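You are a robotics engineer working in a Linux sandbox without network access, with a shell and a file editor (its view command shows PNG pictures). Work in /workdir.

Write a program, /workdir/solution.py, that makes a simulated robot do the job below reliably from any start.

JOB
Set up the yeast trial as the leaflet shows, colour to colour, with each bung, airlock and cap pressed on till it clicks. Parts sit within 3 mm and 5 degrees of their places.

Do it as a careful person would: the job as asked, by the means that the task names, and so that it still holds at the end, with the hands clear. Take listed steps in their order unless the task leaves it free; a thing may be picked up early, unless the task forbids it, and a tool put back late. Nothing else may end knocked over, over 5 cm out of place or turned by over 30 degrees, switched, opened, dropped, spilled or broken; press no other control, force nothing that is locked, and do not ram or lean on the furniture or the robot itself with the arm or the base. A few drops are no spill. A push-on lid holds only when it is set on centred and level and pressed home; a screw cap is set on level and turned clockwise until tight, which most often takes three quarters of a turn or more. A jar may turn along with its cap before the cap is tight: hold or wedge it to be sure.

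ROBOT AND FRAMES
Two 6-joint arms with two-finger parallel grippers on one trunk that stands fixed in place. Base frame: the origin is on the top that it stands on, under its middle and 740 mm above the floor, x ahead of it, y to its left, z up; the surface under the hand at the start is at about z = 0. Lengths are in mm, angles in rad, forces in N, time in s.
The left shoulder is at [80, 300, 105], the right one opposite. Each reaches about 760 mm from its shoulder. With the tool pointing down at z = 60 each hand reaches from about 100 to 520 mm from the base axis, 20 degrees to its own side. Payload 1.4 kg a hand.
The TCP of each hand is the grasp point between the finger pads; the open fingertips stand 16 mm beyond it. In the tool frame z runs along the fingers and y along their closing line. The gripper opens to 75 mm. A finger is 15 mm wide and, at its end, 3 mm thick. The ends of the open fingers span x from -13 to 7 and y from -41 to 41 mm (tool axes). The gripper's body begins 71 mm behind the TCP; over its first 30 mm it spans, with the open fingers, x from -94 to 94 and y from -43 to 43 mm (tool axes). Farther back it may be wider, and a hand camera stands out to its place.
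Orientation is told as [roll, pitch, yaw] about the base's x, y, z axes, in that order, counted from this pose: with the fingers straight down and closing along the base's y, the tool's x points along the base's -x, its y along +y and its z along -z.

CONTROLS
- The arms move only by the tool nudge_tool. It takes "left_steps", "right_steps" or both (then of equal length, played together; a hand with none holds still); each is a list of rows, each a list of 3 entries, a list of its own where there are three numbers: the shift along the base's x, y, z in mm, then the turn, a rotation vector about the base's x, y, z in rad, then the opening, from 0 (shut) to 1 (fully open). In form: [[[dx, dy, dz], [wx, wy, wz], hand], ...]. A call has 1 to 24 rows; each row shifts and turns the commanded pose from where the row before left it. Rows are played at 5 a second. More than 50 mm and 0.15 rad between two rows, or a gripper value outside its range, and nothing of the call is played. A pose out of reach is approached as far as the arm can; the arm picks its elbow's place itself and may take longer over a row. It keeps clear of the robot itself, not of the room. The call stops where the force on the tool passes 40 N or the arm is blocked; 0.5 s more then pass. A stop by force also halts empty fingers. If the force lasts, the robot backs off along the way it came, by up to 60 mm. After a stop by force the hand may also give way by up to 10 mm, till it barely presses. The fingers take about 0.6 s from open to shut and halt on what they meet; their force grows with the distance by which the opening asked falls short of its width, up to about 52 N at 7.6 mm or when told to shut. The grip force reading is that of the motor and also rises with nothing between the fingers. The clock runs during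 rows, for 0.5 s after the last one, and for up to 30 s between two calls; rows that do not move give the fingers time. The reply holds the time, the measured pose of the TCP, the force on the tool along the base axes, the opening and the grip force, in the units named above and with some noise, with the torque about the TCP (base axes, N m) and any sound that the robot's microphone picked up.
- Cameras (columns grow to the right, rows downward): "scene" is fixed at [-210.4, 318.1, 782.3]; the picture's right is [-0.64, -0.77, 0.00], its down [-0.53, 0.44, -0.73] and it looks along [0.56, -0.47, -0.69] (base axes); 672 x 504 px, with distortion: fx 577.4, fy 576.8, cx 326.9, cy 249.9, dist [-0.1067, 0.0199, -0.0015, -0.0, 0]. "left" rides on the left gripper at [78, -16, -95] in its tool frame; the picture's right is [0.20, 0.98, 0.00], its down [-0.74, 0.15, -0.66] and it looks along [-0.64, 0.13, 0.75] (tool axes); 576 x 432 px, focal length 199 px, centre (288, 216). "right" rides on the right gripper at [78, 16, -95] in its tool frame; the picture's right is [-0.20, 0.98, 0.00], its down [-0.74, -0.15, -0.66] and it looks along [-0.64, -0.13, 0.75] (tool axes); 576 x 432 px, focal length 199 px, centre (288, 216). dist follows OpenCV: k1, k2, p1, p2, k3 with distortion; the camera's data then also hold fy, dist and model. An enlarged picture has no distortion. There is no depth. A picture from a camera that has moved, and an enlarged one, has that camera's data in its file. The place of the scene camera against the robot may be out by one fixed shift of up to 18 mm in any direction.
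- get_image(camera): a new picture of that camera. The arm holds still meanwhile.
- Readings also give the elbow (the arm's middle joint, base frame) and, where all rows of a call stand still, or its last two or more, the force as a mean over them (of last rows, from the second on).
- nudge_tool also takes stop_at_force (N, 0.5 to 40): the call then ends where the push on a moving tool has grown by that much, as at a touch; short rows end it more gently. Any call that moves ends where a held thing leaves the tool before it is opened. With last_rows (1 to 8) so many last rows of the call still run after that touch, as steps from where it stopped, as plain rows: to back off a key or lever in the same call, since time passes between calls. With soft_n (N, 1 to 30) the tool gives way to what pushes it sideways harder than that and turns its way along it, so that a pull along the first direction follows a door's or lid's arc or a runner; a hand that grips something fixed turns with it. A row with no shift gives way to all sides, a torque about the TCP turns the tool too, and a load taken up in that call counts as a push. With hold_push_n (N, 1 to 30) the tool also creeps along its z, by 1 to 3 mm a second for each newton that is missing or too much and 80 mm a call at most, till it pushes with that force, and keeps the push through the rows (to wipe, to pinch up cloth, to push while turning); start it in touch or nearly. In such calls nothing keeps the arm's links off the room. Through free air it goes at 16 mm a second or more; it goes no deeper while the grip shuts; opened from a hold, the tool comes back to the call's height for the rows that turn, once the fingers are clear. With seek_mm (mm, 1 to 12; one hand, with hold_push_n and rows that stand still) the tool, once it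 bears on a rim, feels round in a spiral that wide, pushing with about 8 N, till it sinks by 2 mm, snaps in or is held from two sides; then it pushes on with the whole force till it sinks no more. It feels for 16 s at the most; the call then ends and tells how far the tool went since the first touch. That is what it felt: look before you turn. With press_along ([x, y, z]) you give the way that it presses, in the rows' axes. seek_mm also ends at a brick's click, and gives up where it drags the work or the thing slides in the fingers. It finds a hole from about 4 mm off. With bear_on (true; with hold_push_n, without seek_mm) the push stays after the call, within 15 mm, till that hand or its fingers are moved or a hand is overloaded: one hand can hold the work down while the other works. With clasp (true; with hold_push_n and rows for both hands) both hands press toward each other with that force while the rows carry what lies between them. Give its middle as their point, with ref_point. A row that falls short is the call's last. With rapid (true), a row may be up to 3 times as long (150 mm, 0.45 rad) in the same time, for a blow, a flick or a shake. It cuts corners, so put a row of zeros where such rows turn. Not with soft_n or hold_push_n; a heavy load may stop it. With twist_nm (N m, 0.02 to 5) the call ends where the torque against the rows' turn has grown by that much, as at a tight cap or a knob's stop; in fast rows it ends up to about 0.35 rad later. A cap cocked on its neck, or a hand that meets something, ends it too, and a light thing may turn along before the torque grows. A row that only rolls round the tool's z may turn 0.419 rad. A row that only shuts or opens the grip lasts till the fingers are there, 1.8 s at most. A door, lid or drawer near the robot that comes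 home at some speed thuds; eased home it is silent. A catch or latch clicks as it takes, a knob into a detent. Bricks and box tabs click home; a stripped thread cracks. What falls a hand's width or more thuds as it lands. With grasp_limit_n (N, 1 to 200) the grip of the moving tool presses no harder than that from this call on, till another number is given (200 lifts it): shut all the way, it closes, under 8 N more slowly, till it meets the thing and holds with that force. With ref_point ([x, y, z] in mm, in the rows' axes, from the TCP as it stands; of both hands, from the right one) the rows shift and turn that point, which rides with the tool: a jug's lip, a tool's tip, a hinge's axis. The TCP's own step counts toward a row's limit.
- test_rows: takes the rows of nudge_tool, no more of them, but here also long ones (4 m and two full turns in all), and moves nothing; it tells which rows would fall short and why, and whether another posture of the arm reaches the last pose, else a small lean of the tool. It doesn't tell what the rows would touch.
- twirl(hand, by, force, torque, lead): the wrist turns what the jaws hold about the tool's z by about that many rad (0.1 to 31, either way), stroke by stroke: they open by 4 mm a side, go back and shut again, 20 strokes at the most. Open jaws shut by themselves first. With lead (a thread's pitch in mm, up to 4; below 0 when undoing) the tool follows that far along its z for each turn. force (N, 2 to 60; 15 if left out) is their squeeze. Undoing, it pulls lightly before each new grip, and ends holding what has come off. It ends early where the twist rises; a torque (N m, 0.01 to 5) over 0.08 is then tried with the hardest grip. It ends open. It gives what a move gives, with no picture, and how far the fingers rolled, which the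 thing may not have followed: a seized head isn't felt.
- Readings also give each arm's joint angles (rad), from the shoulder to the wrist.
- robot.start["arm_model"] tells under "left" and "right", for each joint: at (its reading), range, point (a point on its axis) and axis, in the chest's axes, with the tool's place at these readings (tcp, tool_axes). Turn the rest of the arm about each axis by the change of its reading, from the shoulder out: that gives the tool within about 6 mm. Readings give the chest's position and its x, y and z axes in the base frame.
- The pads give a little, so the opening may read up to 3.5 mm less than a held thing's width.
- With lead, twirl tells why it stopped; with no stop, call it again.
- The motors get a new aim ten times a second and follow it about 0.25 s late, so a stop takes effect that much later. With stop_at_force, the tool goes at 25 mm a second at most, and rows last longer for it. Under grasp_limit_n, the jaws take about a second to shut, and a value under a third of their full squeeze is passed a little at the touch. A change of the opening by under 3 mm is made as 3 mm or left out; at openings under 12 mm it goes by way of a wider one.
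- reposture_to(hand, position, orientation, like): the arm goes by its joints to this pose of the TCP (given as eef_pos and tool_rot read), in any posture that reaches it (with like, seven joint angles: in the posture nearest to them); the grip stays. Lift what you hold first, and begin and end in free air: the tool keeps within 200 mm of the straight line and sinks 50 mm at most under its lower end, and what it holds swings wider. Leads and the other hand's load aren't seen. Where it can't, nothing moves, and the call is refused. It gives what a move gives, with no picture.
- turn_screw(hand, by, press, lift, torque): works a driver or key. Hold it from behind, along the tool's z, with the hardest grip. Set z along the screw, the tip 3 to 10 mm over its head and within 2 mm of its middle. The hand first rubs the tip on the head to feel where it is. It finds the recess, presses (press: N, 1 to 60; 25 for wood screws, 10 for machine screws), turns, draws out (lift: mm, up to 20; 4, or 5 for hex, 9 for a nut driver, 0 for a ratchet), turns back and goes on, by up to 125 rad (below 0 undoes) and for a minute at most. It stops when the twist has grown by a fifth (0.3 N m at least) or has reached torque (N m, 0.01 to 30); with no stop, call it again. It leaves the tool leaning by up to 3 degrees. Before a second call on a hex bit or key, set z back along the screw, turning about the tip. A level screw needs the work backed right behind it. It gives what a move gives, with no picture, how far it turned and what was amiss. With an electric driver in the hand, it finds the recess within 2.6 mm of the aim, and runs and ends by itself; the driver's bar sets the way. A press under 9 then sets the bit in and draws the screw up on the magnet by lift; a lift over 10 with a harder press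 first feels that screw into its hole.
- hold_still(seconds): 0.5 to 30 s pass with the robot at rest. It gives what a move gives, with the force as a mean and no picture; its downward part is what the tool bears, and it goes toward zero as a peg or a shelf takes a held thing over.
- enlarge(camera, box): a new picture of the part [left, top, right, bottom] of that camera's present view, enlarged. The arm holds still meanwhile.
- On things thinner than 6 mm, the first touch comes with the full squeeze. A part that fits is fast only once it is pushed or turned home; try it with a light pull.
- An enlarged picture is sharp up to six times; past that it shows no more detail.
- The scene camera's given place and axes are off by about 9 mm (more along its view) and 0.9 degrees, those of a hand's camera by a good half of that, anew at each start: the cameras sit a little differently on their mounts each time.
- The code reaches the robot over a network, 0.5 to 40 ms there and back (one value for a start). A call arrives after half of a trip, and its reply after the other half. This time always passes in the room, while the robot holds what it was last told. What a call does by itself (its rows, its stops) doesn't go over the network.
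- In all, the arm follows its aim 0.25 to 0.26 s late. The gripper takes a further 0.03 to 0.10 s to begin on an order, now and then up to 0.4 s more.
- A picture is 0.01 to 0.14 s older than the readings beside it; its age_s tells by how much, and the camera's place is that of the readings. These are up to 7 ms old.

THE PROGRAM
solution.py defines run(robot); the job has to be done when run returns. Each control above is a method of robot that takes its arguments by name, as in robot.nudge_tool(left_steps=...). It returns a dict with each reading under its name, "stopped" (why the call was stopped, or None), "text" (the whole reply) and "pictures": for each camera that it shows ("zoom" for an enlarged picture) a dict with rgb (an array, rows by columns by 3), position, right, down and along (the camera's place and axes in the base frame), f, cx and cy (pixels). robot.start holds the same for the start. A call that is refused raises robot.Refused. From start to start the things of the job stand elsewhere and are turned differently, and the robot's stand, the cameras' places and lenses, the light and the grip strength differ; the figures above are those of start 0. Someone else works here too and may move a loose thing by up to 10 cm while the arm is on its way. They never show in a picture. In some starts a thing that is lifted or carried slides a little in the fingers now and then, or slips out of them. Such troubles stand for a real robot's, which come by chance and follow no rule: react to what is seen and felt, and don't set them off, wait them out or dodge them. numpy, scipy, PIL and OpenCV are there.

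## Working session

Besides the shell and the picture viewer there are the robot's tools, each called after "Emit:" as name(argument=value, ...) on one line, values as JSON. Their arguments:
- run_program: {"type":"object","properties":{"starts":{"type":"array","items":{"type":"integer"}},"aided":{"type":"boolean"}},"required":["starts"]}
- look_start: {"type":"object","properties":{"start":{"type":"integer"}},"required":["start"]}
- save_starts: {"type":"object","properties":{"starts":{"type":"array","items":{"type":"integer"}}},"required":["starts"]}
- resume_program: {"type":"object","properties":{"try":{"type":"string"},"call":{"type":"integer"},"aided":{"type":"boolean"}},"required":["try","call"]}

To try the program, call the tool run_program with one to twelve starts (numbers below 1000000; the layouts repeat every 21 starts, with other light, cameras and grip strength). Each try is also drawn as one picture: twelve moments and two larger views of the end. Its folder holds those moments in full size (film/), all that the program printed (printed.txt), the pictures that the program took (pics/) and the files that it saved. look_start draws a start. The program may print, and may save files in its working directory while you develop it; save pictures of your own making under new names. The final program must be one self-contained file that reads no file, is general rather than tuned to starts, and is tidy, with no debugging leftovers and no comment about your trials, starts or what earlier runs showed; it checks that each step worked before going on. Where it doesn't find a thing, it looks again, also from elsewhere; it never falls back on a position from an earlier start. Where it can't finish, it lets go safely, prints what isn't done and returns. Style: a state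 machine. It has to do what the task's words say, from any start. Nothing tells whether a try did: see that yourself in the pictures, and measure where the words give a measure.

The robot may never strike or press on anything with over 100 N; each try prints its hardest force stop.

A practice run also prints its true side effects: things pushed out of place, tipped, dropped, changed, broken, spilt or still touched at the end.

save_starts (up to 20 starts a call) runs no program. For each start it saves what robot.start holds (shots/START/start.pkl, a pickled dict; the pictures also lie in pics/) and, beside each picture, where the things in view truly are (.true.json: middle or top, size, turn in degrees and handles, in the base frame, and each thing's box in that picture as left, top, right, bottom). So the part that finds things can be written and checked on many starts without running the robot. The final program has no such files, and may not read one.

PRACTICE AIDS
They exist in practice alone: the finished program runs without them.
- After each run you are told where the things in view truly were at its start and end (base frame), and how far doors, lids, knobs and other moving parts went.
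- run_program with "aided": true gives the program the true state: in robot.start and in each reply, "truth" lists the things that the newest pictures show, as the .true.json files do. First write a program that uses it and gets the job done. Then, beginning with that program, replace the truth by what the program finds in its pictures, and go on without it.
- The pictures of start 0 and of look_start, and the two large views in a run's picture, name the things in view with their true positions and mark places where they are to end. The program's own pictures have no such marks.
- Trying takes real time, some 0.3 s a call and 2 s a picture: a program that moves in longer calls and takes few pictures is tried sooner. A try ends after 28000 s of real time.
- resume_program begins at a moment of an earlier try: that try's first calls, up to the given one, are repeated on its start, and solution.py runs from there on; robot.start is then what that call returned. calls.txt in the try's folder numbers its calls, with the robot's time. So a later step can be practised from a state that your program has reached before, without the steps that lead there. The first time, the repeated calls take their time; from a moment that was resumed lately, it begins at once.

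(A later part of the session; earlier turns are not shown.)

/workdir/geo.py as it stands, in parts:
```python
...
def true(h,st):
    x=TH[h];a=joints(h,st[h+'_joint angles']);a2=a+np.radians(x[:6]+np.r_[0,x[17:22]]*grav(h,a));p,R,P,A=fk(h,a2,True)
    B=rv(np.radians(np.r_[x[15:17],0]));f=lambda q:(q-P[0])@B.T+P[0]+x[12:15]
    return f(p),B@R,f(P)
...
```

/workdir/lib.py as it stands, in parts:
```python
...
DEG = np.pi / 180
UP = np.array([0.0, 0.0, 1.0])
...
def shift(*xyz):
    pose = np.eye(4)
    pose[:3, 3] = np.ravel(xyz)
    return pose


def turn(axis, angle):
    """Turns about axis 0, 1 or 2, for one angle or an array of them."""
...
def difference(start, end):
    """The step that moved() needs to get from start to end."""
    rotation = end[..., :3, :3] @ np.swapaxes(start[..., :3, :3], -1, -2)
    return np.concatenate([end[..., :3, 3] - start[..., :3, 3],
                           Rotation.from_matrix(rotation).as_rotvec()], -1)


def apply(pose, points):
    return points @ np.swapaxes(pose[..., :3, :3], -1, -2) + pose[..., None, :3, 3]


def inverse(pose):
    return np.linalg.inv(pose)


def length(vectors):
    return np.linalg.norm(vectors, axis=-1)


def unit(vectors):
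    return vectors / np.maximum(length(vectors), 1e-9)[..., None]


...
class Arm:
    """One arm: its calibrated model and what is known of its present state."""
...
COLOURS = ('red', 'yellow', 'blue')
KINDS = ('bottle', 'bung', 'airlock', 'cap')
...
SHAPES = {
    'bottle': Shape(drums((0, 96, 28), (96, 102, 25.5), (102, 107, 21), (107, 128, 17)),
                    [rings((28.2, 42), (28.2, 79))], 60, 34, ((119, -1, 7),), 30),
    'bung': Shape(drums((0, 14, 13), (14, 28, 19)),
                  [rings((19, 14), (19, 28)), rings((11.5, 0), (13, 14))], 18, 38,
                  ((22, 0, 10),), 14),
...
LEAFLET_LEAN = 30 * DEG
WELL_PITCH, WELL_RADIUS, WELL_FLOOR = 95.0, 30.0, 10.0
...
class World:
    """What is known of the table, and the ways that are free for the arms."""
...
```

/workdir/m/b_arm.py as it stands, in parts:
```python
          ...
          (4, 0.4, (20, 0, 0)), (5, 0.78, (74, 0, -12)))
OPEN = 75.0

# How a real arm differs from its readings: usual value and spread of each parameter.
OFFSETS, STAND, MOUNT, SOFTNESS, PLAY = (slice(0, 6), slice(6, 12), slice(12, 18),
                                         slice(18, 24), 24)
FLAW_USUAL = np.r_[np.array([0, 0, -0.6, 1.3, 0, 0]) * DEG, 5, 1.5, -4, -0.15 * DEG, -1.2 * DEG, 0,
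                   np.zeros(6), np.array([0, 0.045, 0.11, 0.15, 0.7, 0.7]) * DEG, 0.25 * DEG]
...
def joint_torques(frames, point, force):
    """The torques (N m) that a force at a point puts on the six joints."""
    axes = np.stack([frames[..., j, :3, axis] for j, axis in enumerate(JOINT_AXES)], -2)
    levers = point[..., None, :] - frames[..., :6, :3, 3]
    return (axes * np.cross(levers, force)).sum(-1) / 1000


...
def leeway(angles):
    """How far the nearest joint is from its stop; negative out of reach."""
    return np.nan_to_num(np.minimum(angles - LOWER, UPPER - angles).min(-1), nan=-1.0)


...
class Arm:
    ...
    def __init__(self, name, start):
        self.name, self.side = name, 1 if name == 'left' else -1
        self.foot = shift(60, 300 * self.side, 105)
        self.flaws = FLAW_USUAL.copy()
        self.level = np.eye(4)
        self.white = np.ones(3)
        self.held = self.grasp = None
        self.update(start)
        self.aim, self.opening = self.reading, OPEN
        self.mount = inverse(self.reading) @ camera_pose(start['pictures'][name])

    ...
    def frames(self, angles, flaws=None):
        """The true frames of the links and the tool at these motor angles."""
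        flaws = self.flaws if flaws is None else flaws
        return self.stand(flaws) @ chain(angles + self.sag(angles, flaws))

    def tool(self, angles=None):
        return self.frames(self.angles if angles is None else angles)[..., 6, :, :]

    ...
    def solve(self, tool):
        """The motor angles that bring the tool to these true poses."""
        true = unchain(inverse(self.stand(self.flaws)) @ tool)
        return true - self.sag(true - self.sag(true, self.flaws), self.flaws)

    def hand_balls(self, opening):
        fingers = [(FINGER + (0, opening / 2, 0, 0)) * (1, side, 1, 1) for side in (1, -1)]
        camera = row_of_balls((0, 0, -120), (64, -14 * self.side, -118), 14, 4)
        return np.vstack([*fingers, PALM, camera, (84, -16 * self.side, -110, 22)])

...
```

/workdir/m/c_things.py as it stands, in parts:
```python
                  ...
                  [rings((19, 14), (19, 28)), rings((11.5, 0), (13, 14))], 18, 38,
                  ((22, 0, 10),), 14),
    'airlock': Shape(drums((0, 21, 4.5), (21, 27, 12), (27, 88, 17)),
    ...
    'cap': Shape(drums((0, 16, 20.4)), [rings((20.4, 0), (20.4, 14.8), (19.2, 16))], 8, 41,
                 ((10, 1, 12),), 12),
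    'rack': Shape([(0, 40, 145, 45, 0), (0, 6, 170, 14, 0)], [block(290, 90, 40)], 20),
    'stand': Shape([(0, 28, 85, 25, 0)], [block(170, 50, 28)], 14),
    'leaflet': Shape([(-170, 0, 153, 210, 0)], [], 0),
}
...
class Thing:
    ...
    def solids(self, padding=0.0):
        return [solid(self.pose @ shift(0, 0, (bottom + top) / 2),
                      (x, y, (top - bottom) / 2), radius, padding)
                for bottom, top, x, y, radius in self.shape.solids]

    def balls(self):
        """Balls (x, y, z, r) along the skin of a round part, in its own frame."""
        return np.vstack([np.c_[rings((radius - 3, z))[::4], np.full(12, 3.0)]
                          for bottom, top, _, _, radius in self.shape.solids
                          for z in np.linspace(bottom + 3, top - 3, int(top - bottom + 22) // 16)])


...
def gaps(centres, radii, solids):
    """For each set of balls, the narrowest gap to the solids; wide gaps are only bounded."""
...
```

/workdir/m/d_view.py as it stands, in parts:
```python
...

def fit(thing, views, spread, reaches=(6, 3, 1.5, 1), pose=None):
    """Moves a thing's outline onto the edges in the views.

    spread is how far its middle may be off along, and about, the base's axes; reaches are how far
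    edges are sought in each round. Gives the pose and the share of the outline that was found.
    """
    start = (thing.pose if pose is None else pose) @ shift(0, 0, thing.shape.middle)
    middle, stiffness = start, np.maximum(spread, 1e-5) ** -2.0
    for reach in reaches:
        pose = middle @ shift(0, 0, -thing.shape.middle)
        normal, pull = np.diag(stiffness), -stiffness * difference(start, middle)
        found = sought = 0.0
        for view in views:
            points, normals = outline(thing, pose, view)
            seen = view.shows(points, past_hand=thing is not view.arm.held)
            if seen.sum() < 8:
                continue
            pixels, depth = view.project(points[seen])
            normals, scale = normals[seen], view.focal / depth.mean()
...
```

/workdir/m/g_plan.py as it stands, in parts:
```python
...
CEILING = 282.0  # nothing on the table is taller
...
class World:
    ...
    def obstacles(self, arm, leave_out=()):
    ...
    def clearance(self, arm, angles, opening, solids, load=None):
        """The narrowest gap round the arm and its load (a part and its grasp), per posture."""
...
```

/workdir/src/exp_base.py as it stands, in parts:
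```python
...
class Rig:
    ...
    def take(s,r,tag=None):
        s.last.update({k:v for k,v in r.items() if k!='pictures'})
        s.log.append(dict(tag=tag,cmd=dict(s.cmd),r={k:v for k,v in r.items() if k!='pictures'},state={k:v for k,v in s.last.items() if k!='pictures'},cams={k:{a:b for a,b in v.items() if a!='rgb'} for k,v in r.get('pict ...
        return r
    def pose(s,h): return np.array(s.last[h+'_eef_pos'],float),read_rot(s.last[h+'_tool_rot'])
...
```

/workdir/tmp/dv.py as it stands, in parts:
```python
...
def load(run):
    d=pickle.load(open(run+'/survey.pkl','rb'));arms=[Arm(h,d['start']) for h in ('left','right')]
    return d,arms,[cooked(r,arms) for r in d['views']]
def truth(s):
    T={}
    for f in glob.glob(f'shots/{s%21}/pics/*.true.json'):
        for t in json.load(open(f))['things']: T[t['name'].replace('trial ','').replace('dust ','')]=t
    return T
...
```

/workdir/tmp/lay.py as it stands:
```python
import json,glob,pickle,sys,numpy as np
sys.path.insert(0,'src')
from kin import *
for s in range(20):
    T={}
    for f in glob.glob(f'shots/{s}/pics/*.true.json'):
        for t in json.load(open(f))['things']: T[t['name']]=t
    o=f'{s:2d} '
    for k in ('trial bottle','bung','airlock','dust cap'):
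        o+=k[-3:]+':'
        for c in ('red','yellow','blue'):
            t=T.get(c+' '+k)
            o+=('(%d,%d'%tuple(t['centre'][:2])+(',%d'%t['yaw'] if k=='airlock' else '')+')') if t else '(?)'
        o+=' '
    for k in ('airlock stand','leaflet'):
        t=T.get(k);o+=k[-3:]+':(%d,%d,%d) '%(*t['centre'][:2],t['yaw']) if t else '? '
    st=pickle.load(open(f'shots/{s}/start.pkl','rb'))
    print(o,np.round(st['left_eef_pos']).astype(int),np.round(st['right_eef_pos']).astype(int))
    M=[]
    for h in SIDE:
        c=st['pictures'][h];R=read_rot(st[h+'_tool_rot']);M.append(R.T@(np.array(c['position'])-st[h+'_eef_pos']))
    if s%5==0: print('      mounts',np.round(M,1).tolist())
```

```bash
cd /workdir && cat m/f_find.py m/g_plan.py
```

```text
# ---------------------------------------------------------------- finding things

ON_TABLE = np.array([30, 30, 2, 0, 0, 0.5])
ANYHOW = np.array([30, 30, 30, 0.5, 0.5, 0.5])
SEARCH = (16, 12, 8, 5, 3, 1.5, 1)
REACH = 800.0


def table_grid(step):
    x, y = np.meshgrid(np.arange(-80, 860, step), np.arange(-800, 600, step))
    return np.stack([x, y, 0 * x], -1).astype(float)


def in_reach(points):
    return np.hypot(points[..., 0] - 60, np.abs(points[..., 1]) - 300) < REACH


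def find_leaflet(points):
    """The leaflet, as the leaning plane that holds the most features."""
    points = points[in_reach(points) & (points[:, 2] > 15) & (points[:, 2] < CEILING)]
    best = (0, None, None)
    for yaw in np.arange(-120, 120, 0.5) * DEG:
        face = turn(2, yaw) @ turn(1, LEAFLET_LEAN - np.pi / 2)
        local = points @ face[:3, :3]
        alike = np.abs(local[:, 2] - local[:, 2:]) < 3
        if alike.size and alike.sum(1).max() > best[0]:
            best = (alike.sum(1).max(), face, local[alike[alike.sum(1).argmax()]])
    count, face, local = best
    if count < 15:
        return None
    local = local[np.abs(local[:, 1] - np.median(local[:, 1])) < 420]
    low, high = np.sort(local[:, 1])[[1, -2]]
    depth = np.median(local[:, 2])
    centre = ((CEILING / 2 - 9 - face[2, 2] * depth) / face[2, 0], (low + high) / 2, depth)
    print('leaflet', count, round(high - low))  # DEV
    return Thing('leaflet', 'white', face @ shift(centre))


def best_views(thing, views, count):
    """The views in which most of a thing's colour shows where the thing is thought to be."""
    worth = np.zeros(len(views))
    for k, view in enumerate(views):
        if view.shows(thing.middle[None], past_hand=False)[0]:
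            points, normals = outline(thing, thing.pose, view)
            pixels, depth = view.project(points)
            if len(points):
                inside = pixels - normals * 5 * view.focal / depth.mean()
                coloured = view.shows(points) * sample(view.tinted(thing.colour), inside[None])[0]
                worth[k] = coloured.mean() ** 2 * cv2.contourArea(pixels.astype(np.float32)) ** 0.4
    return [views[k] for k in np.argsort(-worth)[:count] if worth[k] > 0.08 * worth.max()]


def find_block(kind, tint, views, taken=()):
    """The rack or the stand, as the place where the views agree that its top face lies."""
    _, high, long, wide, _ = SHAPES[kind].solids[0]
    grid = table_grid(5) + high * UP
    votes, voters = np.zeros((2,) + grid.shape[:2])
    for view in views:
        seen = view.shows(grid.reshape(-1, 3)).reshape(votes.shape) & in_reach(grid)
        votes += seen * sample(view.tinted(tint), view.project(grid)[0])
        voters += seen
    agreed = (votes / (voters + 0.5)) ** 2
    for thing in taken:
        local = np.abs(apply(inverse(thing.pose), grid))
        agreed[(local[..., :2] < np.add(thing.shape.solids[0][2:4], 8)).all(-1)] = 0
    best, around = (0.0, None), np.indices((81, 81))[::-1].transpose(1, 2, 0) * 5.0 - 200
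    for yaw in np.arange(0, 180, 3) * DEG:
        beyond = (np.abs(around @ turn(2, yaw)[:2, :2]) - (long, wide)).max(-1)
        score = cv2.filter2D(agreed, -1, ((beyond < 0) * 2.0 - (beyond < 15)) / (beyond < 0).sum())
        if score.max() > best[0]:
            best = (score.max(), shift(*grid.reshape(-1, 3)[score.argmax(), :2], 0) @ turn(2, yaw))
    if best[0] < 0.12:
        return None
    thing = Thing(kind, tint, best[1])
    thing.pose, score = fit(thing, best_views(thing, views, 10), ON_TABLE, SEARCH[2:])
    print(kind, round(best[0], 2), round(score, 2))  # DEV
    return thing


def find_wells(rack, views):
    """The pose of a bottle in each well, by the colour of the label in front of the well."""
    places = (-WELL_PITCH, 0, WELL_PITCH)
    votes = np.zeros((3, 3))
    for (k, place), side, view in itertools.product(enumerate(places), (-1, 1), views):
        face = side * rack.shape.solids[0][3]
        label = apply(rack.pose, np.array([(place + x, face, 21) for x in (-14, -7, 0, 7, 14)]))
        if side * unit(view.eye - label[2]) @ rack.pose[:3, 1] > 0.25 and view.shows(label).all():
            pixels = view.project(label)[0][None]
            votes[k] += [sample(view.tinted(colour), pixels).mean() for colour in COLOURS]
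    order = max(itertools.permutations(range(3)), key=lambda order: votes[range(3), order].sum())
    print('labels', votes.round(1).tolist())  # DEV
    if np.sort(votes[range(3), order])[1] < 0.9:
        return None
    return {COLOURS[colour]: rack.pose @ shift(place, 0, WELL_FLOOR)
            for place, colour in zip(places, order)}


def coloured_spots(views, colour):
    """Places where blobs of a colour, of about the size of a part, meet in several views."""
    blobs = []
    for k, view in enumerate(views):
        mask = cv2.morphologyEx(view.tinted(colour), cv2.MORPH_CLOSE, np.ones((3, 3)))
        _, _, stats, centres = cv2.connectedComponentsWithStats(mask)
        for area, ray in zip(stats[1:, 4], view.rays(centres[1:] + 0.5)):
            if area > 20 and ray[2] < 0.1:
                span = np.sqrt(area * (ray @ view.pose[:3, 2]) ** 3) / view.focal
                blobs.append((k, span, *view.eye, *ray))
    if len(blobs) < 2:
        return []
    source, spans, eyes, rays = np.split(np.array(blobs), [1, 2, 5], axis=1)
    pairs = np.argwhere((source < source.T) & (rays @ rays.T < np.cos(6 * DEG)))
    if not len(pairs):
        return []
    points = triangulate(np.arange(pairs.size) // 2, eyes[pairs.ravel()], rays[pairs.ravel()])
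    points = points[in_reach(points) & (points[:, 2] > -12) & (points[:, 2] < 240)]
    depth = points @ rays.T - (eyes * rays).sum(1)
    miss = np.sqrt(np.maximum(cdist(points, eyes) ** 2 - depth**2, 0))
    size = depth * spans.T
    support = np.maximum(1 - (miss / 14) ** 2, 0) * (size > 19) * (size < 62)
    spots = []
    while len(points) and len(spots) < 14 and support.sum(1).max() > 1.2:
        best = support.sum(1).argmax()
        spots.append(points[best])
        support[:, support[best] > 0] = 0
        support[length(points - points[best]) < 28] = 0
    return spots


def resting_height(shape, pose):
    """How high the lowest point of a round part lies."""
    return min(pose[2, 3] + z * pose[2, 2] - solid[4] * np.sin(lean(pose))
               for solid in shape.solids for z in solid[:2])


def guesses(kind, spot, usual):
    """Poses in which a part may be at a spot, each with how far it may be off."""
    shape = SHAPES[kind]
    leans = (90 * (kind == 'airlock'),) if usual else (0, 45, 90, 135, 180)
    for angle in leans:
        for yaw in range(0, 360, 30) if angle % 180 else (0,):
            pose = shift(spot) @ turn(2, yaw * DEG) @ turn(1, angle * DEG) @ shift(0, 0, -shape.middle)
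            height = resting_height(shape, pose)
            if usual and abs(height) < 12 + 0.3 * shape.height:
                yield shift(0, 0, -height) @ pose, ON_TABLE
            elif not usual and height > -18:
                yield pose, ANYHOW


def stem_contrast(airlock, pose, views):
    """How much the place of an airlock's white stem stands out from what is beside it."""
    total = 0.0
    for view in views:
        stem = apply(pose, np.linspace((0, 0, 4), (0, 0, 17), 6))
        aside = 8 * unit(np.cross(pose[:3, 2], view.eye - stem[0]))
        probes = np.array([stem + aside * k for k in (-1, -0.25, 0.25, 1)])
        if view.shows(probes.reshape(-1, 3), past_hand=airlock is not view.arm.held).all():
            grey = sample(view.rgb, view.project(probes)[0]).min(-1).mean(1)
            total += np.clip((grey[1:3].max() - grey[[0, 3]].mean()) / (grey.mean() + 10), -0.1, 0.25)
    return total / max(len(views), 1)


def identify(kind, colour, spot, views, usual):
    """The best fit of a kind of part at a spot: its score and the part."""
    tried, near = [], None
    for pose, spread in guesses(kind, spot, usual):
        part = Thing(kind, colour, pose)
        near = best_views(part, views, 4) if near is None else near
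        part.pose, score = fit(part, near, spread, SEARCH[:5])
        tried.append((score, len(tried), part, spread))
    fits = [(0.0, None)]
    for _, _, part, spread in sorted(tried, reverse=True)[:2]:
        near = best_views(part, views, 5)
        for flip in (0, np.pi) if kind == 'airlock' else (0,):
            middle = shift(0, 0, part.shape.middle)
            pose, score = fit(part, near, spread, pose=part.pose @ middle @ turn(1, flip) @ inverse(middle))
            score += stem_contrast(part, pose, near) if kind == 'airlock' else 0
            fits.append((score * (len(near) > 1), Thing(kind, colour, pose)))
    return max(fits, key=lambda each: each[0])


def find_parts(views, colour, kinds, known):
    """Those parts of these kinds and this colour that the views show, apart from known things."""
    spots, found = coloured_spots(views, colour), []
    for usual in (True, False):
        solids = TRUNK + [each for thing in [*known, *found] for each in thing.solids()
                          if thing.colour == colour or thing.kind not in KINDS]
        free = [spot for spot in spots if gaps(spot[None, None], 0, solids)[0] > 7]
        fits = [identify(kind, colour, spot, views, usual) for spot in free
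                for kind in set(kinds) - {part.kind for part in found}]
        print(colour, usual, [(part.kind, *part.middle.round().tolist(), round(float(score), 2)) for score, part in fits if score > 0.4])  # DEV
        for score, part in sorted(fits, key=lambda each: -each[0]):
            if score > 0.55 and all(part.kind != rival.kind and length(part.middle - rival.middle) > 28
                                    for rival in found):
                found.append(part)
    return found


# ---------------------------------------------------------------- free space

CEILING = 282.0  # nothing on the table is taller
JOINT_LEVERS = np.array([500, 450, 350, 220, 170, 110.0])
REST = np.array([1.1, -0.3, -0.25, 1.0, 0.0, 0.0])


class World:
    """What is known of the table, and the ways that are free for the arms."""

    def __init__(self, arms):
        self.arms = arms
        self.things, self.wells = {}, None
        self.known = False
        self.random = np.random.default_rng(1)

    def other(self, arm):
        return self.arms[arm is self.arms[0]]

    def obstacles(self, arm, leave_out=()):
        other = self.other(arm)
        centres, radii = other.balls(other.angles, OPEN)
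        solids = TRUNK + [solid(shift(centre), (0, 0, radius), radius, 25)
                          for k, (centre, radius) in enumerate(zip(centres, radii))
                          if radius > 15 or k % 9 == 0]
        for thing in self.things.values():
            if thing not in leave_out and thing is not arm.held:
                solids += thing.solids(6 if thing.kind == 'leaflet' else 0)
        return solids

    def clearance(self, arm, angles, opening, solids, load=None):
        """The narrowest gap round the arm and its load (a part and its grasp), per posture."""
        result = np.full(len(angles), -99.0)
        valid = np.nonzero(leeway(angles) > 0)[0]
        for some in np.array_split(valid, len(valid) // 200 + 1) if len(valid) else ():
            centres, radii = arm.balls(angles[some], opening)
            if load:
                part, grasp = load
                balls = part.balls()
                poses = arm.tool(angles[some]) @ inverse(grasp)
                centres = np.concatenate([centres, apply(poses, balls[:, :3])], 1)
                radii = np.r_[radii, balls[:, 3]]
            height = centres[..., 2] - radii
            if not self.known:
                outside = length(centres[..., :2] - arm.foot[:2, 3]) + radii > 170
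                height = height - CEILING * outside
            own = length(centres[:, 10:, None] - centres[:, None, :4]) - radii[10:, None] - 60
            result[some] = np.min([gaps(centres, radii, solids), height.min(1), own.min((1, 2)),
                                   centres[..., 0].min(1) + 160], 0)
            if load and part.kind == 'bottle':
                result[some[lean(poses) > max(20 * DEG, lean(part.pose) + 5 * DEG)]] = -99.0
        return result

    def route(self, arm, goal, opening):
        """Postures that lead freely from the arm's present one to the goal, or None."""
        solids, load = self.obstacles(arm), arm.held and (arm.held, arm.grasp)
        ends = np.clip([arm.angles, goal], LOWER + 1e-3, UPPER - 1e-3)
        room = self.clearance(arm, ends, opening, solids, load)

        def margin(postures):
            away = cdist(postures * JOINT_LEVERS, ends * JOINT_LEVERS)
            return np.minimum(14, (np.minimum(room, 8) - 1.5 + 0.08 * away).min(1))

        def free(postures):
            return self.clearance(arm, postures, opening, solids, load) > margin(postures)

        def passable(a, b):
            return free(np.linspace(a, b, int(length((b - a) * JOINT_LEVERS) / 12) + 3)).all()

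        if passable(*ends):
            return [goal]
        for count in (500, 2500):
            blend = np.clip(self.random.uniform(-0.3, 1.3, (count, 1)), 0, 1)
            scatter = self.random.normal(size=(count, 6)) * self.random.uniform(0.05, 0.5, (count, 1))
            nodes = ends[0] + blend * (ends[1] - ends[0]) + scatter
            nodes[::2, 3] -= scatter[::2, 1:4].sum(1)
            nodes = np.vstack([ends, nodes[(leeway(nodes) > 0.05) & free(nodes)][:count // 5]])
            costs, checked = cdist(nodes * JOINT_LEVERS, nodes * JOINT_LEVERS) + 40, set()
            for _ in range(count // 3):
                total, before = dijkstra(costs, indices=1, return_predecessors=True)
                if np.isinf(total[0]):
                    break
                path = [0]
                while path[-1] != 1:
                    path.append(before[path[-1]])
                for a, b in set(itertools.pairwise(path)) - checked:
                    if not passable(nodes[a], nodes[b]):
                        costs[a, b] = costs[b, a] = 0
                        break
                    checked.add((a, b))
                else:
                    return list(nodes[path[1:]])
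        return None

    def viewpoints(self, arm, targets, count, distance=300.0):
        """Unlike postures that together give the best sight of the targets, in a handy order."""
        low, high = (-1.7, -0.7, -1.1, -1.3, -1.3, -1.9), (1.7, 1.5, 1.2, 1.4, 1.3, 1.9)
        angles = self.random.uniform(low, high, (8000, 6))
        tools = arm.tool(angles)
        angles = angles[(tools[:, 2, 3] > (110 if self.known else CEILING)) & (tools[:, 2, 2] < 0.1)
                        & (np.abs(tools[:, 1, 3]) < 640)]
        angles = angles[self.clearance(arm, angles, OPEN, self.obstacles(arm)) > (35 if self.known
                                                                                 else 14)]
        lens, cameras = View(arm, WIDE), arm.camera(angles)
        seen = lens.shows(apply(lens.pose @ inverse(cameras), targets), 25)
        sight = cameras[:, None, :3, 3] - targets
        worth = (seen * np.minimum(1, distance / length(sight)) ** 2
                 * np.clip(1.5 * unit(sight)[..., 2], 0, 1))
        need, novelty, chosen = np.ones(len(targets)), np.ones(len(angles)), []
        for _ in range(count):
            best = np.argmax(worth @ need * novelty)
            chosen.append(angles[best])
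            need *= 1 - 0.75 * np.sqrt(worth[best])
            novelty *= 1 - 0.9 * np.exp(-(length((angles - angles[best])[:, 1:]) / 0.9) ** 2)
            novelty[best] = 0
        tour = [arm.angles]
        while chosen:
            tour.append(chosen.pop(np.argmin(length((chosen - tour[-1]) * JOINT_LEVERS))))
        return tour[1:]
```

```bash
cd /workdir && cat m/h_robot.py m/i_survey.py x/dev.py x/s2.py build.py py tmp/dv.py; ls x tmp | head -80
```

```text
# ---------------------------------------------------------------- moving and looking

class Rig:
    """The robot's controls in terms of the calibrated arms."""

    def __init__(self, robot):
        self.robot = robot
        self.arms = [Arm(name, robot.start) for name in ('left', 'right')]
        self.world = World(self.arms)
        self.clicks = 0

    def play(self, arm, readings, rest=0, **options):
        """Commands these poses, one to a row. Tells whether every row was played."""
        rows = []
        for reading in [*readings, *[readings[-1]] * rest]:
            step = difference(arm.aim, reading)
            parts = int(max(length(step[:3]) / 49, length(step[3:]) / 0.148)) + 1
            rows += [[(step[:3] / parts).tolist(), (step[3:] / parts).tolist(),
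                      arm.opening / OPEN]] * parts
            arm.aim = reading
        for first in range(0, len(rows), 24):
            reply = self.robot.nudge_tool(**{arm.name + '_steps': rows[first:first + 24]}, **options)
            for each in self.arms:
                each.update(reply)
            self.reply = reply  # DEV
            self.clicks += 'click' in reply['text']
            if reply['stopped'] or 'measured one' in reply['text']:
                print('STOP', reply['stopped'], [k for k in reply if k not in self.robot.start and 'mean' not in k and 'allow' not in k])  # DEV
                arm.aim = arm.reading
                return False
        return True

    def sweep(self, arm, postures, pace=1.0):
        """Goes through the postures, easing into and out of each."""
        path = [arm.angles]
        for goal in postures:
            start = path[-1]
            trail = arm.motor_pose(np.linspace(start, goal, 9))
            steps = difference(trail[:-1], trail[1:])
            size = 8 * max(length(steps[:, :3]).max() / 48, length(steps[:, 3:]).max() / 0.145)
            share = np.linspace(0, 1, int(1.3 * size / pace) + 3)[1:, None]
            path += list(start + (goal - start) * (share - 0.3 * np.sin(2 * np.pi * share) / (2 * np.pi)))
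        if not self.play(arm, arm.motor_pose(np.array(path[1:])), rest=1):
            raise Trouble(f'the {arm.name} arm was stopped on its way')

    def travel(self, arm, goal):
        postures = self.world.route(arm, goal, max(arm.opening, arm.width))
        if postures is None:
            raise Trouble(f'the {arm.name} arm finds no free way')
        self.sweep(arm, postures, 0.7 if arm.held else 1.0)

    def parked(self, arm):
        return np.abs(arm.angles - REST * (arm.side, 1, 1, 1, 1, 1)).max() < 0.1

    def park(self, arm):
        if not self.parked(arm):
            self.travel(arm, REST * (arm.side, 1, 1, 1, 1, 1))

    def look(self, arm):
        picture = self.robot.get_image(camera=arm.name)['pictures'][arm.name]
        return View(arm, picture, self.world.other(arm))

    def zoom(self, arm, points):
        """An enlarged view of the points, or None where they lie outside the picture."""
        lens = View(arm, WIDE)
        pixels = lens.project(points[lens.shows(points, past_hand=False)])[0]
        if len(pixels) < len(points) / 2:
            return None
        low, high = pixels.min(0), pixels.max(0)
        half = lens.size / 2 * np.clip(((high - low + 16) / lens.size).max() * 1.15, 1 / 6, 0.9)
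        middle = np.clip((low + high) / 2, half, lens.size - half)
        box = np.r_[middle - half, middle + half].round().astype(int).tolist()
        picture = self.robot.enlarge(camera=arm.name, box=box)['pictures']['zoom']
        return View(arm, picture, self.world.other(arm))


# ---------------------------------------------------------------- the survey

class Survey:
    """Calibrates the arms and fills the world with what stands on the table."""

    def __init__(self, rig):
        self.rig, self.arms, self.world = rig, rig.arms, rig.world
        self.views = []

    def tour(self, targets, count, distance):
        """Each arm looks at the targets on its side from several postures."""
        for arm in sorted(self.arms, key=lambda arm: self.rig.parked(arm)):
            own = targets[(length(targets - arm.foot[:3, 3]) < REACH)
                          & (targets[:, 1] * arm.side > -260)]
            self.rig.park(self.world.other(arm))
            for posture in self.world.viewpoints(arm, own, count, distance):
                try:
                    self.rig.travel(arm, posture)
                except Trouble:
                    continue
                self.views.append(self.rig.look(arm))
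                self.extra(arm)  # DEV

    def calibrate(self):
        for arm in self.arms:
            own = [view for view in self.views if view.arm is arm]
            arm.white = table_white(own)
            arm.mount = moved(arm.mount, np.median(
                [difference(arm.mount, inverse(view.reading) @ view.reported) for view in own], 0))
        for view in self.views:
            view.place()
        return calibrate(self.arms, self.views)

    def find(self, points):
        """Finds the things anew, after a calibration."""
        leaflet, rack = find_leaflet(points), find_block('rack', 'cork', self.views)
        stand = rack and find_block('stand', 'wood', self.views, [rack])
        found = [thing for thing in (leaflet, rack, stand) if thing]
        for colour in COLOURS:
            found += find_parts(self.views, colour, KINDS, found)
        self.world.things = {str(thing): thing for thing in found}
        self.level(found)
        self.world.wells = rack and find_wells(rack, self.views)
        self.world.known = bool(leaflet and rack)

    def level(self, things):
        """Makes the plane that the things stand on z = 0."""
        standing = [thing for thing in things if thing.kind not in ('leaflet', 'airlock')
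                    and lean(thing.pose) < 2 * DEG]
        feet = np.array([fit(thing, best_views(thing, self.views, 8), ON_TABLE * (1, 1, 5, 1, 1, 1))
                         [0][:3, 3] for thing in standing]).reshape(-1, 3)
        terms, weights = np.c_[feet[:, 1], -feet[:, 0], np.ones(len(feet))], np.ones(len(feet))
        for _ in range(10):
            plane = np.linalg.solve(terms.T * weights @ terms + np.diag([1e4, 1e4, 0.01]),
                                    terms.T * weights @ -feet[:, 2])
            weights = 1 / (1 + (terms @ plane + feet[:, 2]) ** 2)
        print('level', plane * [57, 57, 1], (terms @ plane + feet[:, 2]).round(1))  # DEV
        correction = motion([0, 0, plane[2], plane[0], plane[1], 0])
        for arm in self.arms:
            arm.level = correction @ arm.level
        for view in self.views:
            view.place()
        for thing in things:
            thing.pose = shift(apply(correction, thing.pose[:3, 3])[0] - thing.pose[:3, 3]) @ thing.pose



import pickle,time
np.set_printoptions(precision=2,suppress=True,linewidth=200)
def raw(v):
    R=v.reported
    return dict(arm=v.arm.name,pic=dict(png=cv2.imencode('.png',v.rgb)[1],f=v.focal,cx=v.centre[0],cy=v.centre[1],position=R[:3,3],right=R[:3,0],down=R[:3,1],along=R[:3,2]),reading=v.reading,width=v.opening,other=v.other[1:])
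def cooked(r,arms):
    a=arms[r['arm']=='right'];o=arms[r['arm']=='left'];a.reading,a.width=r['reading'],r['width'];a.angles=a.motor_angles(a.reading)
    v=View(a,dict(r['pic'],rgb=cv2.imdecode(r['pic']['png'],1)));v.other=(o,*r['other']);return v
def run(robot):
    g=Rig(robot);W=g.world;S=Survey(g);Z=[]
    def extra(a):
        if not W.known: return
        v=S.views[-1]
        for t in W.things.values():
            if t.kind in KINDS and length(v.eye-t.middle)<330 and v.shows(apply(t.pose,t.shape.coloured[0])).mean()>.9:
                z=g.zoom(a,apply(t.pose,t.balls()[:,:3]))
                if z: Z.append((len(S.views)-1,str(t),raw(z)))
        r=W.things['cork rack']
        for c,w in W.wells.items():
            P=apply(w,rings((36,30)))
            if length(v.eye-w[:3,3])<330 and v.shows(P).all(): Z.append((len(S.views)-1,c+' well',raw(g.zoom(a,P))))
    S.extra=extra
    for a in g.arms: g.sweep(a,[np.r_[a.angles[0],REST[1:]]])
    grid=table_grid(50).reshape(-1,3);S.tour(grid[(grid[:,1]<500)],12,300);S.find(S.calibrate())
    tg=np.array([t.middle for t in W.things.values() if t.kind in KINDS]+[w[:3,3] for w in W.wells.values()])
    S.tour(tg,12,200)
    pickle.dump(dict(views=[raw(v) for v in S.views],zooms=Z,start={k:(v if k!='pictures' else {n:dict(p,rgb=None) for n,p in v.items()}) for k,v in robot.start.items()}),open('survey.pkl','wb'))
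    print(' '*1500,len(W.things),len(Z),g.reply['time_s'])
"""build.py [final] extra...  -> solution.py (or lib.py)"""
import sys,glob,re
args=sys.argv[1:]
src=''.join(open(f).read() for f in sorted(glob.glob('/workdir/m/[a-y]_*.py')))
open('/workdir/lib.py','w').write(src)
if args and args[0]=='final':
    src='\n'.join(l for l in src.split('\n') if not l.rstrip().endswith('# DEV')).rstrip()+'\n'
    open('/workdir/solution.py','w').write(src)
elif args:
    open('/workdir/solution.py','w').write(src+''.join(open(a).read() for a in args))
#!/bin/bash
cd /workdir && python3 build.py && OMP_NUM_THREADS=1 OPENBLAS_NUM_THREADS=1 PYTHONPATH=/workdir:/workdir/tmp:$PYTHONPATH python3 "$@"
from lib import *
exec(open('x/dev.py').read())
import glob,json,sys
def load(run):
    d=pickle.load(open(run+'/survey.pkl','rb'));arms=[Arm(h,d['start']) for h in ('left','right')]
    return d,arms,[cooked(r,arms) for r in d['views']]
def truth(s):
    T={}
    for f in glob.glob(f'shots/{s%21}/pics/*.true.json'):
        for t in json.load(open(f))['things']: T[t['name'].replace('trial ','').replace('dust ','')]=t
    return T
def crop(thing,v,size=300,pose=None,tint=True,reach=3):
    pose=thing.pose if pose is None else pose
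    P,N=outline(thing,pose,v)
    if len(P)==0: return np.zeros((size,size,3),'u1')
    px,dep=v.project(P);c=(px.min(0)+px.max(0))/2;h=np.ptp(px,axis=0).max()*.7+4;s=size/2/h
    M=np.array([[s,0,size/2-(c[0]-.5)*s],[0,s,size/2-(c[1]-.5)*s]]);img=cv2.warpAffine(v.rgb[...,::-1],M,(size,size),flags=cv2.INTER_CUBIC)
    if tint: m=cv2.warpAffine(v.tinted(thing.colour)*255,M,(size,size))>127;img[cv2.morphologyEx(m.astype('u1'),cv2.MORPH_GRADIENT,np.ones((2,2)))>0]=(255,255,0)
    off=find_edges(v,thing.colour,px,N,max(1.5,reach*v.focal/dep.mean()));seen=v.shows(P,past_hand=thing is not v.arm.held)
    for p,n,o,k in zip(px,N,off,seen):
        cv2.circle(img,((p-c)*s+size/2).astype(int).tolist(),1,(0,255,0) if k else (0,90,0),-1)
        if o==o: cv2.circle(img,((p+n*o-c)*s+size/2).astype(int).tolist(),1,(255,0,255),-1)
    return img
def sheet(ims,cols,f='tmp/a.png'):
    ims=list(ims);ims+=[ims[0]*0]*(-len(ims)%cols);cv2.imwrite(f,np.vstack([np.hstack(ims[i:i+cols]) for i in range(0,len(ims),cols)]))
tmp:
a.png
b.png
c.png
dv.py
fr.py
lay.py
mask.png
t1.py
t2.py
t3.py
t4.py
t5.py
t6.py
t7.py

x:
dev.py
s1.py
s2.py
```

View /workdir/start0/pics/000_scene.png

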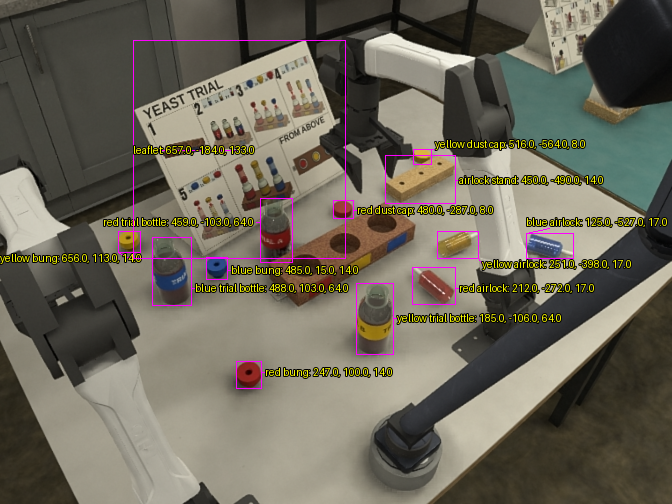

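```bash
cd /workdir && git init -q 2>/dev/null; printf 'runs\nshots\npics\ntmp\n__pycache__\n' > .gitignore; git add -A >/dev/null 2>&1; git commit -qm base 2>/dev/null
python3 - <<'E'
import re
p='m/g_plan.py';s=open(p).read()
s=s.replace("""                height = height - CEILING * outside
""","""                height = height - CEILING * outside
            height *= np.where(radii < 4, 3, 1)  # fingertips may come closer to the table
""")
open(p,'w').write(s)
p='m/c_things.py';s=open(p).read()
s=s.replace("((22, 0, 10),), 14)","((22, 0, 10), (19, 0, 12)), 14)").replace("((10, 1, 12),), 12)","((10, 1, 12), (6, 1, 12)), 12)")
s=s.replace("(-170, 0, 153, 210, 0)","(-170, 0, 153, 225, 0)")
open(p,'w').write(s)
p='m/d_view.py';s=open(p).read()
s=s.replace("def fit(thing, views, spread, reaches=(6, 3, 1.5, 1), pose=None):","def fit(thing, views, spread, reaches=(6, 3, 1.5, 1), pose=None, axes=np.eye(3)):")
s=s.replace("""spread is how far its middle may be off along, and about, the base's axes; reaches are how far""","""spread is how far its middle may be off along, and about, the axes; reaches are how far""")
s=s.replace("""    middle, stiffness = start, np.maximum(spread, 1e-5) ** -2.0
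""","""    middle, axes = start, np.kron(np.eye(2), axes)
    stiffness = axes * np.maximum(spread, 1e-5) ** -2.0 @ axes.T
""")
s=s.replace("normal, pull = np.diag(stiffness), -stiffness * difference(start, middle)","normal, pull = stiffness, -stiffness @ difference(start, middle)")
open(p,'w').write(s)
E
cat > m/j_grasp.py <<'E'


# ---------------------------------------------------------------- choosing grasps

TILTS = np.arange(-180, 180, 10) * DEG
SPINS = turn(2, np.arange(0, 360, 10) * DEG)
HOVER = 14.0       # how far over its seat a part is lined up
STAND_OFF = 50.0   # how far from a grasp the hand stops to look
WIDE_GAP, NARROW_GAP = 22.0, 14.0  # how much wider than a part the fingers open to take and leave it


def grasps(arm, part):
    """The poses of the tool, in a part's frame, in which the hand can hold it, and their costs."""
    shape = part.shape
    choices = list(itertools.product(enumerate(shape.grips), TILTS))
    poses = np.array([shift(0, 0, height) @ turn(1, np.pi - tilt) @ shift(-x, 0, -z)
                      for (_, (height, x, z)), tilt in choices])
    costs = np.array([0.6 * rank for (rank, _), _ in choices])
    hand = arm.hand_balls(shape.width + 2)
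    fits = gaps(apply(inverse(np.eye(4)) @ poses, hand[:, :3]), hand[:, 3],
                Thing(part.kind, part.colour, np.eye(4)).solids()) > 0
    return poses[fits], costs[fits]


class Stances:
    """All the ways in which an arm can hold a part in one pose, with their costs."""

    def __init__(self, world, arm, part, pose, poses, role):
        self.world, self.arm, self.role = world, arm, role
        self.part, self.grasps = Thing(part.kind, part.colour, pose), poses
        self.opening = part.shape.width + (WIDE_GAP if role == 'take' else NARROW_GAP)
        self.solids = world.obstacles(arm, [part], parked=True)
        self.tools = pose @ SPINS @ poses[:, None]
        angles = arm.solve(self.tools)
        slant = np.abs(self.tools[..., 2, 1])
        valid = (leeway(angles) > 0.04) & (slant < 0.3)
        self.costs = np.full(valid.shape, np.inf)
        self.ways = {}
        if valid.any():
            angles = angles[valid]
            room = world.clearance(arm, angles, self.opening, self.solids)
            costs = 10 / np.clip(room, 1, 25) + 0.2 / leeway(angles) + 10 * slant[valid]
            if role == 'seat':
                costs += 100 * yielding(arm, angles, self.tools[valid][:, :3, 3])
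            self.costs[valid] = np.where(room > 3, costs, np.inf)

    def best(self, index):
        """The cheapest stance for one grasp that can also be reached and left."""
        while np.isfinite(self.costs[index].min()):
            key = (index, self.costs[index].argmin())
            if key not in self.ways:
                self.ways[key] = self.way(self.tools[key], self.grasps[index])
            if self.ways[key] is not None:
                return self.tools[key], self.ways[key]
            self.costs[key] = np.inf
        return None

    def way(self, tool, grasp):
        """The direction in which the open hand comes or goes, where the part can be moved too."""
        world, arm, part = self.world, self.arm, self.part
        if self.role == 'seat':
            rise = np.linspace(0, part.shape.sinks + HOVER + 6, 4)
            postures = arm.solve(np.array([shift(each * UP) @ tool for each in rise]))
            if (leeway(postures).min() < 0.04
                    or world.clearance(arm, postures, part.shape.width, self.solids).min() < 3):
                return None
        elif world.way_out(arm, tool, part.shape.width, self.solids, (part, grasp)) is None:
            return None
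        return world.way_out(arm, tool, self.opening, self.solids + part.solids())


def yielding(arm, angles, points):
    """How far the hand turns (rad) under a downward push of 10 N at the points."""
    torques = joint_torques(arm.frames(angles), points, 10 * UP)
    return length(torques * (1 / JOINT_STIFFNESS + arm.flaws[SOFTNESS]))


@dataclass
class Move:
    """A plan to take a part with one arm and to bring it to a pose."""
    cost: float
    arm: Arm
    grasp: np.ndarray
    tool: np.ndarray    # where the tool takes it
    way: np.ndarray     # the direction in which the hand comes to it, reversed
    goal: np.ndarray
    final: bool


def pair_up(take, leave, costs):
    """The cheapest move that has one grasp for both stances."""
    while True:
        totals = take.costs.min(1) + leave.costs.min(1) + costs
        index = totals.argmin()
        if np.isinf(totals[index]):
            return None
        start, end = take.best(index), leave.best(index)
        total = take.costs[index].min() + leave.costs[index].min() + costs[index]
        if start and end and total <= totals[index]:
            return Move(total, take.arm, take.grasps[index], *start, leave.part.pose,
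                        leave.role == 'seat')
E
python3 - <<'E'
p='/workdir/m/j_grasp.py';s=open(p).read()
s=s.replace("apply(inverse(np.eye(4)) @ poses,","apply(poses,")
open(p,'w').write(s)
p='/workdir/m/b_arm.py';s=open(p).read()
s=s.replace("OPEN = 75.0\n","JOINT_STIFFNESS = np.array([500, 500, 500, 60, 60, 60.0])  # N m / rad\nOPEN = 75.0\n")
open(p,'w').write(s)
p='/workdir/m/g_plan.py';s=open(p).read()
s=s.replace("""    def obstacles(self, arm, leave_out=()):
        other = self.other(arm)
        centres, radii = other.balls(other.angles, OPEN)
""","""    def obstacles(self, arm, leave_out=(), parked=False):
        other = self.other(arm)
        centres, radii = other.balls(other.rest if parked else other.angles, OPEN)
""")
s=s.replace("""    def route(self, arm, goal, opening):""","""    def way_out(self, arm, tool, opening, solids, load=None):
        \"\"\"The best direction for a straight move away from a pose of the tool, or None.\"\"\"
        ways = unit(np.array([UP - 0.8 * tool[:3, 2], UP, 0.3 * UP - tool[:3, 2]]))
        steps = np.linspace(0.2, 1, 5) * STAND_OFF
        postures = arm.solve(np.array([shift(way * step) @ tool for way in ways for step in steps]))
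        room = self.clearance(arm, postures, opening, solids, load).reshape(3, -1)
        room = np.minimum(room, 400 * leeway(postures).reshape(3, -1) - 8).min(1)
        return ways[np.minimum(room, 6).argmax()] if room.max() > 2 else None

    def route(self, arm, goal, opening):""")
s=s.replace("REST = np.array([1.1, -0.3, -0.25, 1.0, 0.0, 0.0])\n","")
open(p,'w').write(s)
p='/workdir/m/b_arm.py';s=open(p).read()
s=s.replace("        self.flaws = FLAW_USUAL.copy()\n","        self.rest = np.array([1.1 * self.side, -0.3, -0.25, 1.0, 0.0, 0.0])\n        self.flaws = FLAW_USUAL.copy()\n")
open(p,'w').write(s)
p='/workdir/m/h_robot.py';s=open(p).read()
s=s.replace("REST * (arm.side, 1, 1, 1, 1, 1)","arm.rest")
open(p,'w').write(s)
E
python3 - <<'E'
import json,glob
for f in glob.glob('/workdir/shots/18/pics/*scene*.true.json'):
    for t in json.load(open(f))['things']: print({k:v for k,v in t.items() if k!='box'})
E
grep -n "leaflet" tmp/t*.py tmp/lay.py | head
```

```text
{'name': 'red trial bottle', 'centre': [127.0, -14.0, 64.0], 'size': [56.0, 56.0, 128.0], 'yaw': -71.0, 'tilt': 0, 'foot_top_z': [0.0, 128.0]}
{'name': 'yellow trial bottle', 'centre': [476.0, -152.0, 64.0], 'size': [56.0, 56.0, 128.0], 'yaw': 176.0, 'tilt': 0, 'foot_top_z': [0.0, 128.0]}
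{'name': 'blue trial bottle', 'centre': [143.0, -203.0, 64.0], 'size': [56.0, 56.0, 128.0], 'yaw': 121.0, 'tilt': 0, 'foot_top_z': [0.0, 128.0]}
{'name': 'red bung', 'centre': [213.0, 74.0, 14.0], 'size': [38.0, 38.0, 28.0], 'yaw': 80.0, 'tilt': 0, 'foot_top_z': [0.0, 28.0]}
{'name': 'red airlock', 'centre': [345.0, -417.0, 17.0], 'size': [34.0, 34.0, 88.0], 'yaw': -128.0, 'tilt': 90, 'foot_top_z': [0.0, 34.0]}
{'name': 'red dust cap', 'centre': [156.0, -597.0, 8.0], 'size': [41.0, 41.0, 16.0], 'yaw': -176.0, 'tilt': 0, 'foot_top_z': [0.0, 16.0]}
{'name': 'yellow bung', 'centre': [226.0, -192.0, 14.0], 'size': [38.0, 38.0, 28.0], 'yaw': 17.0, 'tilt': 0, 'foot_top_z': [0.0, 28.0]}
{'name': 'yellow airlock', 'centre': [375.0, -283.0, 40.0], 'size': [34.0, 34.0, 88.0], 'yaw': 16.0, 'tilt': 47, 'foot_top_z': [-4.0, 85.0]}
{'name': 'yellow dust cap', 'centre': [238.0, -600.0, 8.0], 'size': [41.0, 41.0, 16.0], 'yaw': 96.0, 'tilt': 0, 'foot_top_z': [0.0, 16.0]}
{'name': 'blue bung', 'centre': [594.0, -4.0, 14.0], 'size': [38.0, 38.0, 28.0], 'yaw': 172.0, 'tilt': 0, 'foot_top_z': [0.0, 28.0]}
{'name': 'blue airlock', 'centre': [401.0, -637.0, 17.0], 'size': [34.0, 34.0, 88.0], 'yaw': -16.0, 'tilt': 90, 'foot_top_z': [0.0, 34.0]}
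{'name': 'leaflet', 'centre': [623.0, -280.0, 133.0], 'size': [420.0, 193.0, 265.0], 'yaw': -90.0, 'tilt': 0, 'foot_top_z': [0.0, 265.0]}
{'name': 'airlock stand', 'centre': [450.0, -490.0, 14.0], 'size': [170.0, 50.0, 28.0], 'yaw': -90.0, 'tilt': 0, 'foot_top_z': [0.0, 28.0]}
tmp/t5.py:8:    lf=find_leaflet(X);print(lf.pose[:3,3],T.get('leaflet',{}).get('centre'))
tmp/lay.py:15:    for k in ('airlock stand','leaflet'):
```

```bash
cd /workdir && cat > tmp/w.py <<'E'
from dv import *
def tworld(s):
    T=truth(s);st=pickle.load(open(f'shots/{s}/start.pkl','rb'));arms=[Arm(h,st) for h in ('left','right')]
    W=World(arms);W.known=True
    for a in arms: a.angles=a.rest.copy()
    for n,t in T.items():
        c=np.array(t['centre']);k=n.split()
        if k[0] in COLOURS:
            h=SHAPES[k[1]].height
            W.things[n]=Thing(k[1],k[0],shift(c)@turn(2,t['yaw']*DEG)@turn(1,-t['tilt']*DEG)@shift(0,0,-h/2))
    t=T['airlock stand'];W.things['wood stand']=Thing('stand','wood',shift(*t['centre'][:2],0)@turn(2,t['yaw']*DEG))
    t=T['leaflet'];y=t['yaw']
    W.things['white leaflet']=Thing('leaflet','white',shift(t['centre'])@turn(2,(y+90)*DEG)@shift(-18,0,0)@turn(1,LEAFLET_LEAN-np.pi/2))
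    c={-90:(372,-199),-45:(406,-88),0:(400,70)}.get(int(y))
    r=W.things['cork rack']=Thing('rack','cork',shift(*c,0)@turn(2,y*DEG))
    W.wells={c:r.pose@shift(x,0,WELL_FLOOR) for c,x in zip(COLOURS,(-95,0,95))}
    return W
if __name__=='__main__':
    for s in range(20):
        T=truth(s);print(s,len(T),T.get('leaflet',{}).get('yaw'),T.get('leaflet',{}).get('centre'),T.get('airlock stand',{}).get('centre'),sorted({f'{c} {k}' for c in COLOURS for k in KINDS}-set(T)))
    for s in (0,8,11):
        f=pickle.load(open(f'runs/008_start{s}/found.pkl','rb'))[2]
        print(s,[(t.kind,t.pose[:3,3].round(),np.degrees(np.arctan2(t.pose[1,1 if t.kind=='leaflet' else 0],t.pose[0,1 if t.kind=='leaflet' else 0])).round()) for t in f[:3]])
E
./py tmp/w.py
```

```text
0 13 -84.0 [657.0, -184.0, 133.0] [450.0, -490.0, 14.0] ['blue cap']
1 14 -90.0 [650.0, -23.0, 133.0] [450.0, -290.0, 14.0] []
2 14 -90.0 [676.0, -121.0, 133.0] [450.0, -390.0, 14.0] []
3 13 -87.0 [658.0, -305.0, 133.0] [450.0, -490.0, 14.0] ['red cap']
4 13 -90.0 [674.0, -200.0, 133.0] [450.0, -490.0, 14.0] ['yellow bottle']
5 13 None None [450.0, -490.0, 14.0] []
6 14 -85.0 [666.0, -93.0, 133.0] [450.0, -490.0, 14.0] []
7 14 -89.0 [671.0, -238.0, 133.0] [450.0, -490.0, 14.0] []
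8 12 1.0 [403.0, 374.0, 133.0] [690.0, 150.0, 14.0] ['red bung', 'yellow bung']
9 14 -48.0 [550.0, 27.0, 133.0] [594.0, -311.0, 14.0] []
10 13 None None [450.0, -490.0, 14.0] []
11 14 -45.0 [618.0, 123.0, 133.0] [665.0, -240.0, 14.0] []
12 14 -91.0 [650.0, -168.0, 133.0] [450.0, -490.0, 14.0] []
13 14 -53.0 [650.0, 28.0, 133.0] [665.0, -240.0, 14.0] []
14 14 -85.0 [657.0, -204.0, 133.0] [450.0, -490.0, 14.0] []
15 13 None None [450.0, -490.0, 14.0] []
16 14 -90.0 [674.0, -200.0, 133.0] [450.0, -490.0, 14.0] []
17 14 -89.0 [629.0, -173.0, 133.0] [400.0, -490.0, 14.0] []
18 13 -90.0 [623.0, -280.0, 133.0] [450.0, -490.0, 14.0] ['blue cap']
19 14 -42.0 [509.0, 120.0, 133.0] [665.0, -240.0, 14.0] []
0 [('leaflet', array([ 635., -175.,  132.]), np.float64(96.0)), ('rack', array([ 372., -200.,   -1.]), np.float64(90.0)), ('stand', array([ 450., -490.,   -1.]), np.float64(90.0))]
8 [('leaflet', array([411., 353., 132.]), np.float64(-179.0)), ('rack', array([409.,  70.,  -4.]), np.float64(0.0)), ('stand', array([699., 150.,  -5.]), np.float64(0.0))]
11 [('leaflet', array([602., 114., 132.]), np.float64(136.0)), ('rack', array([406., -87.,  -1.]), np.float64(136.0)), ('stand', array([ 669., -232.,    1.]), np.float64(136.0))]
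```

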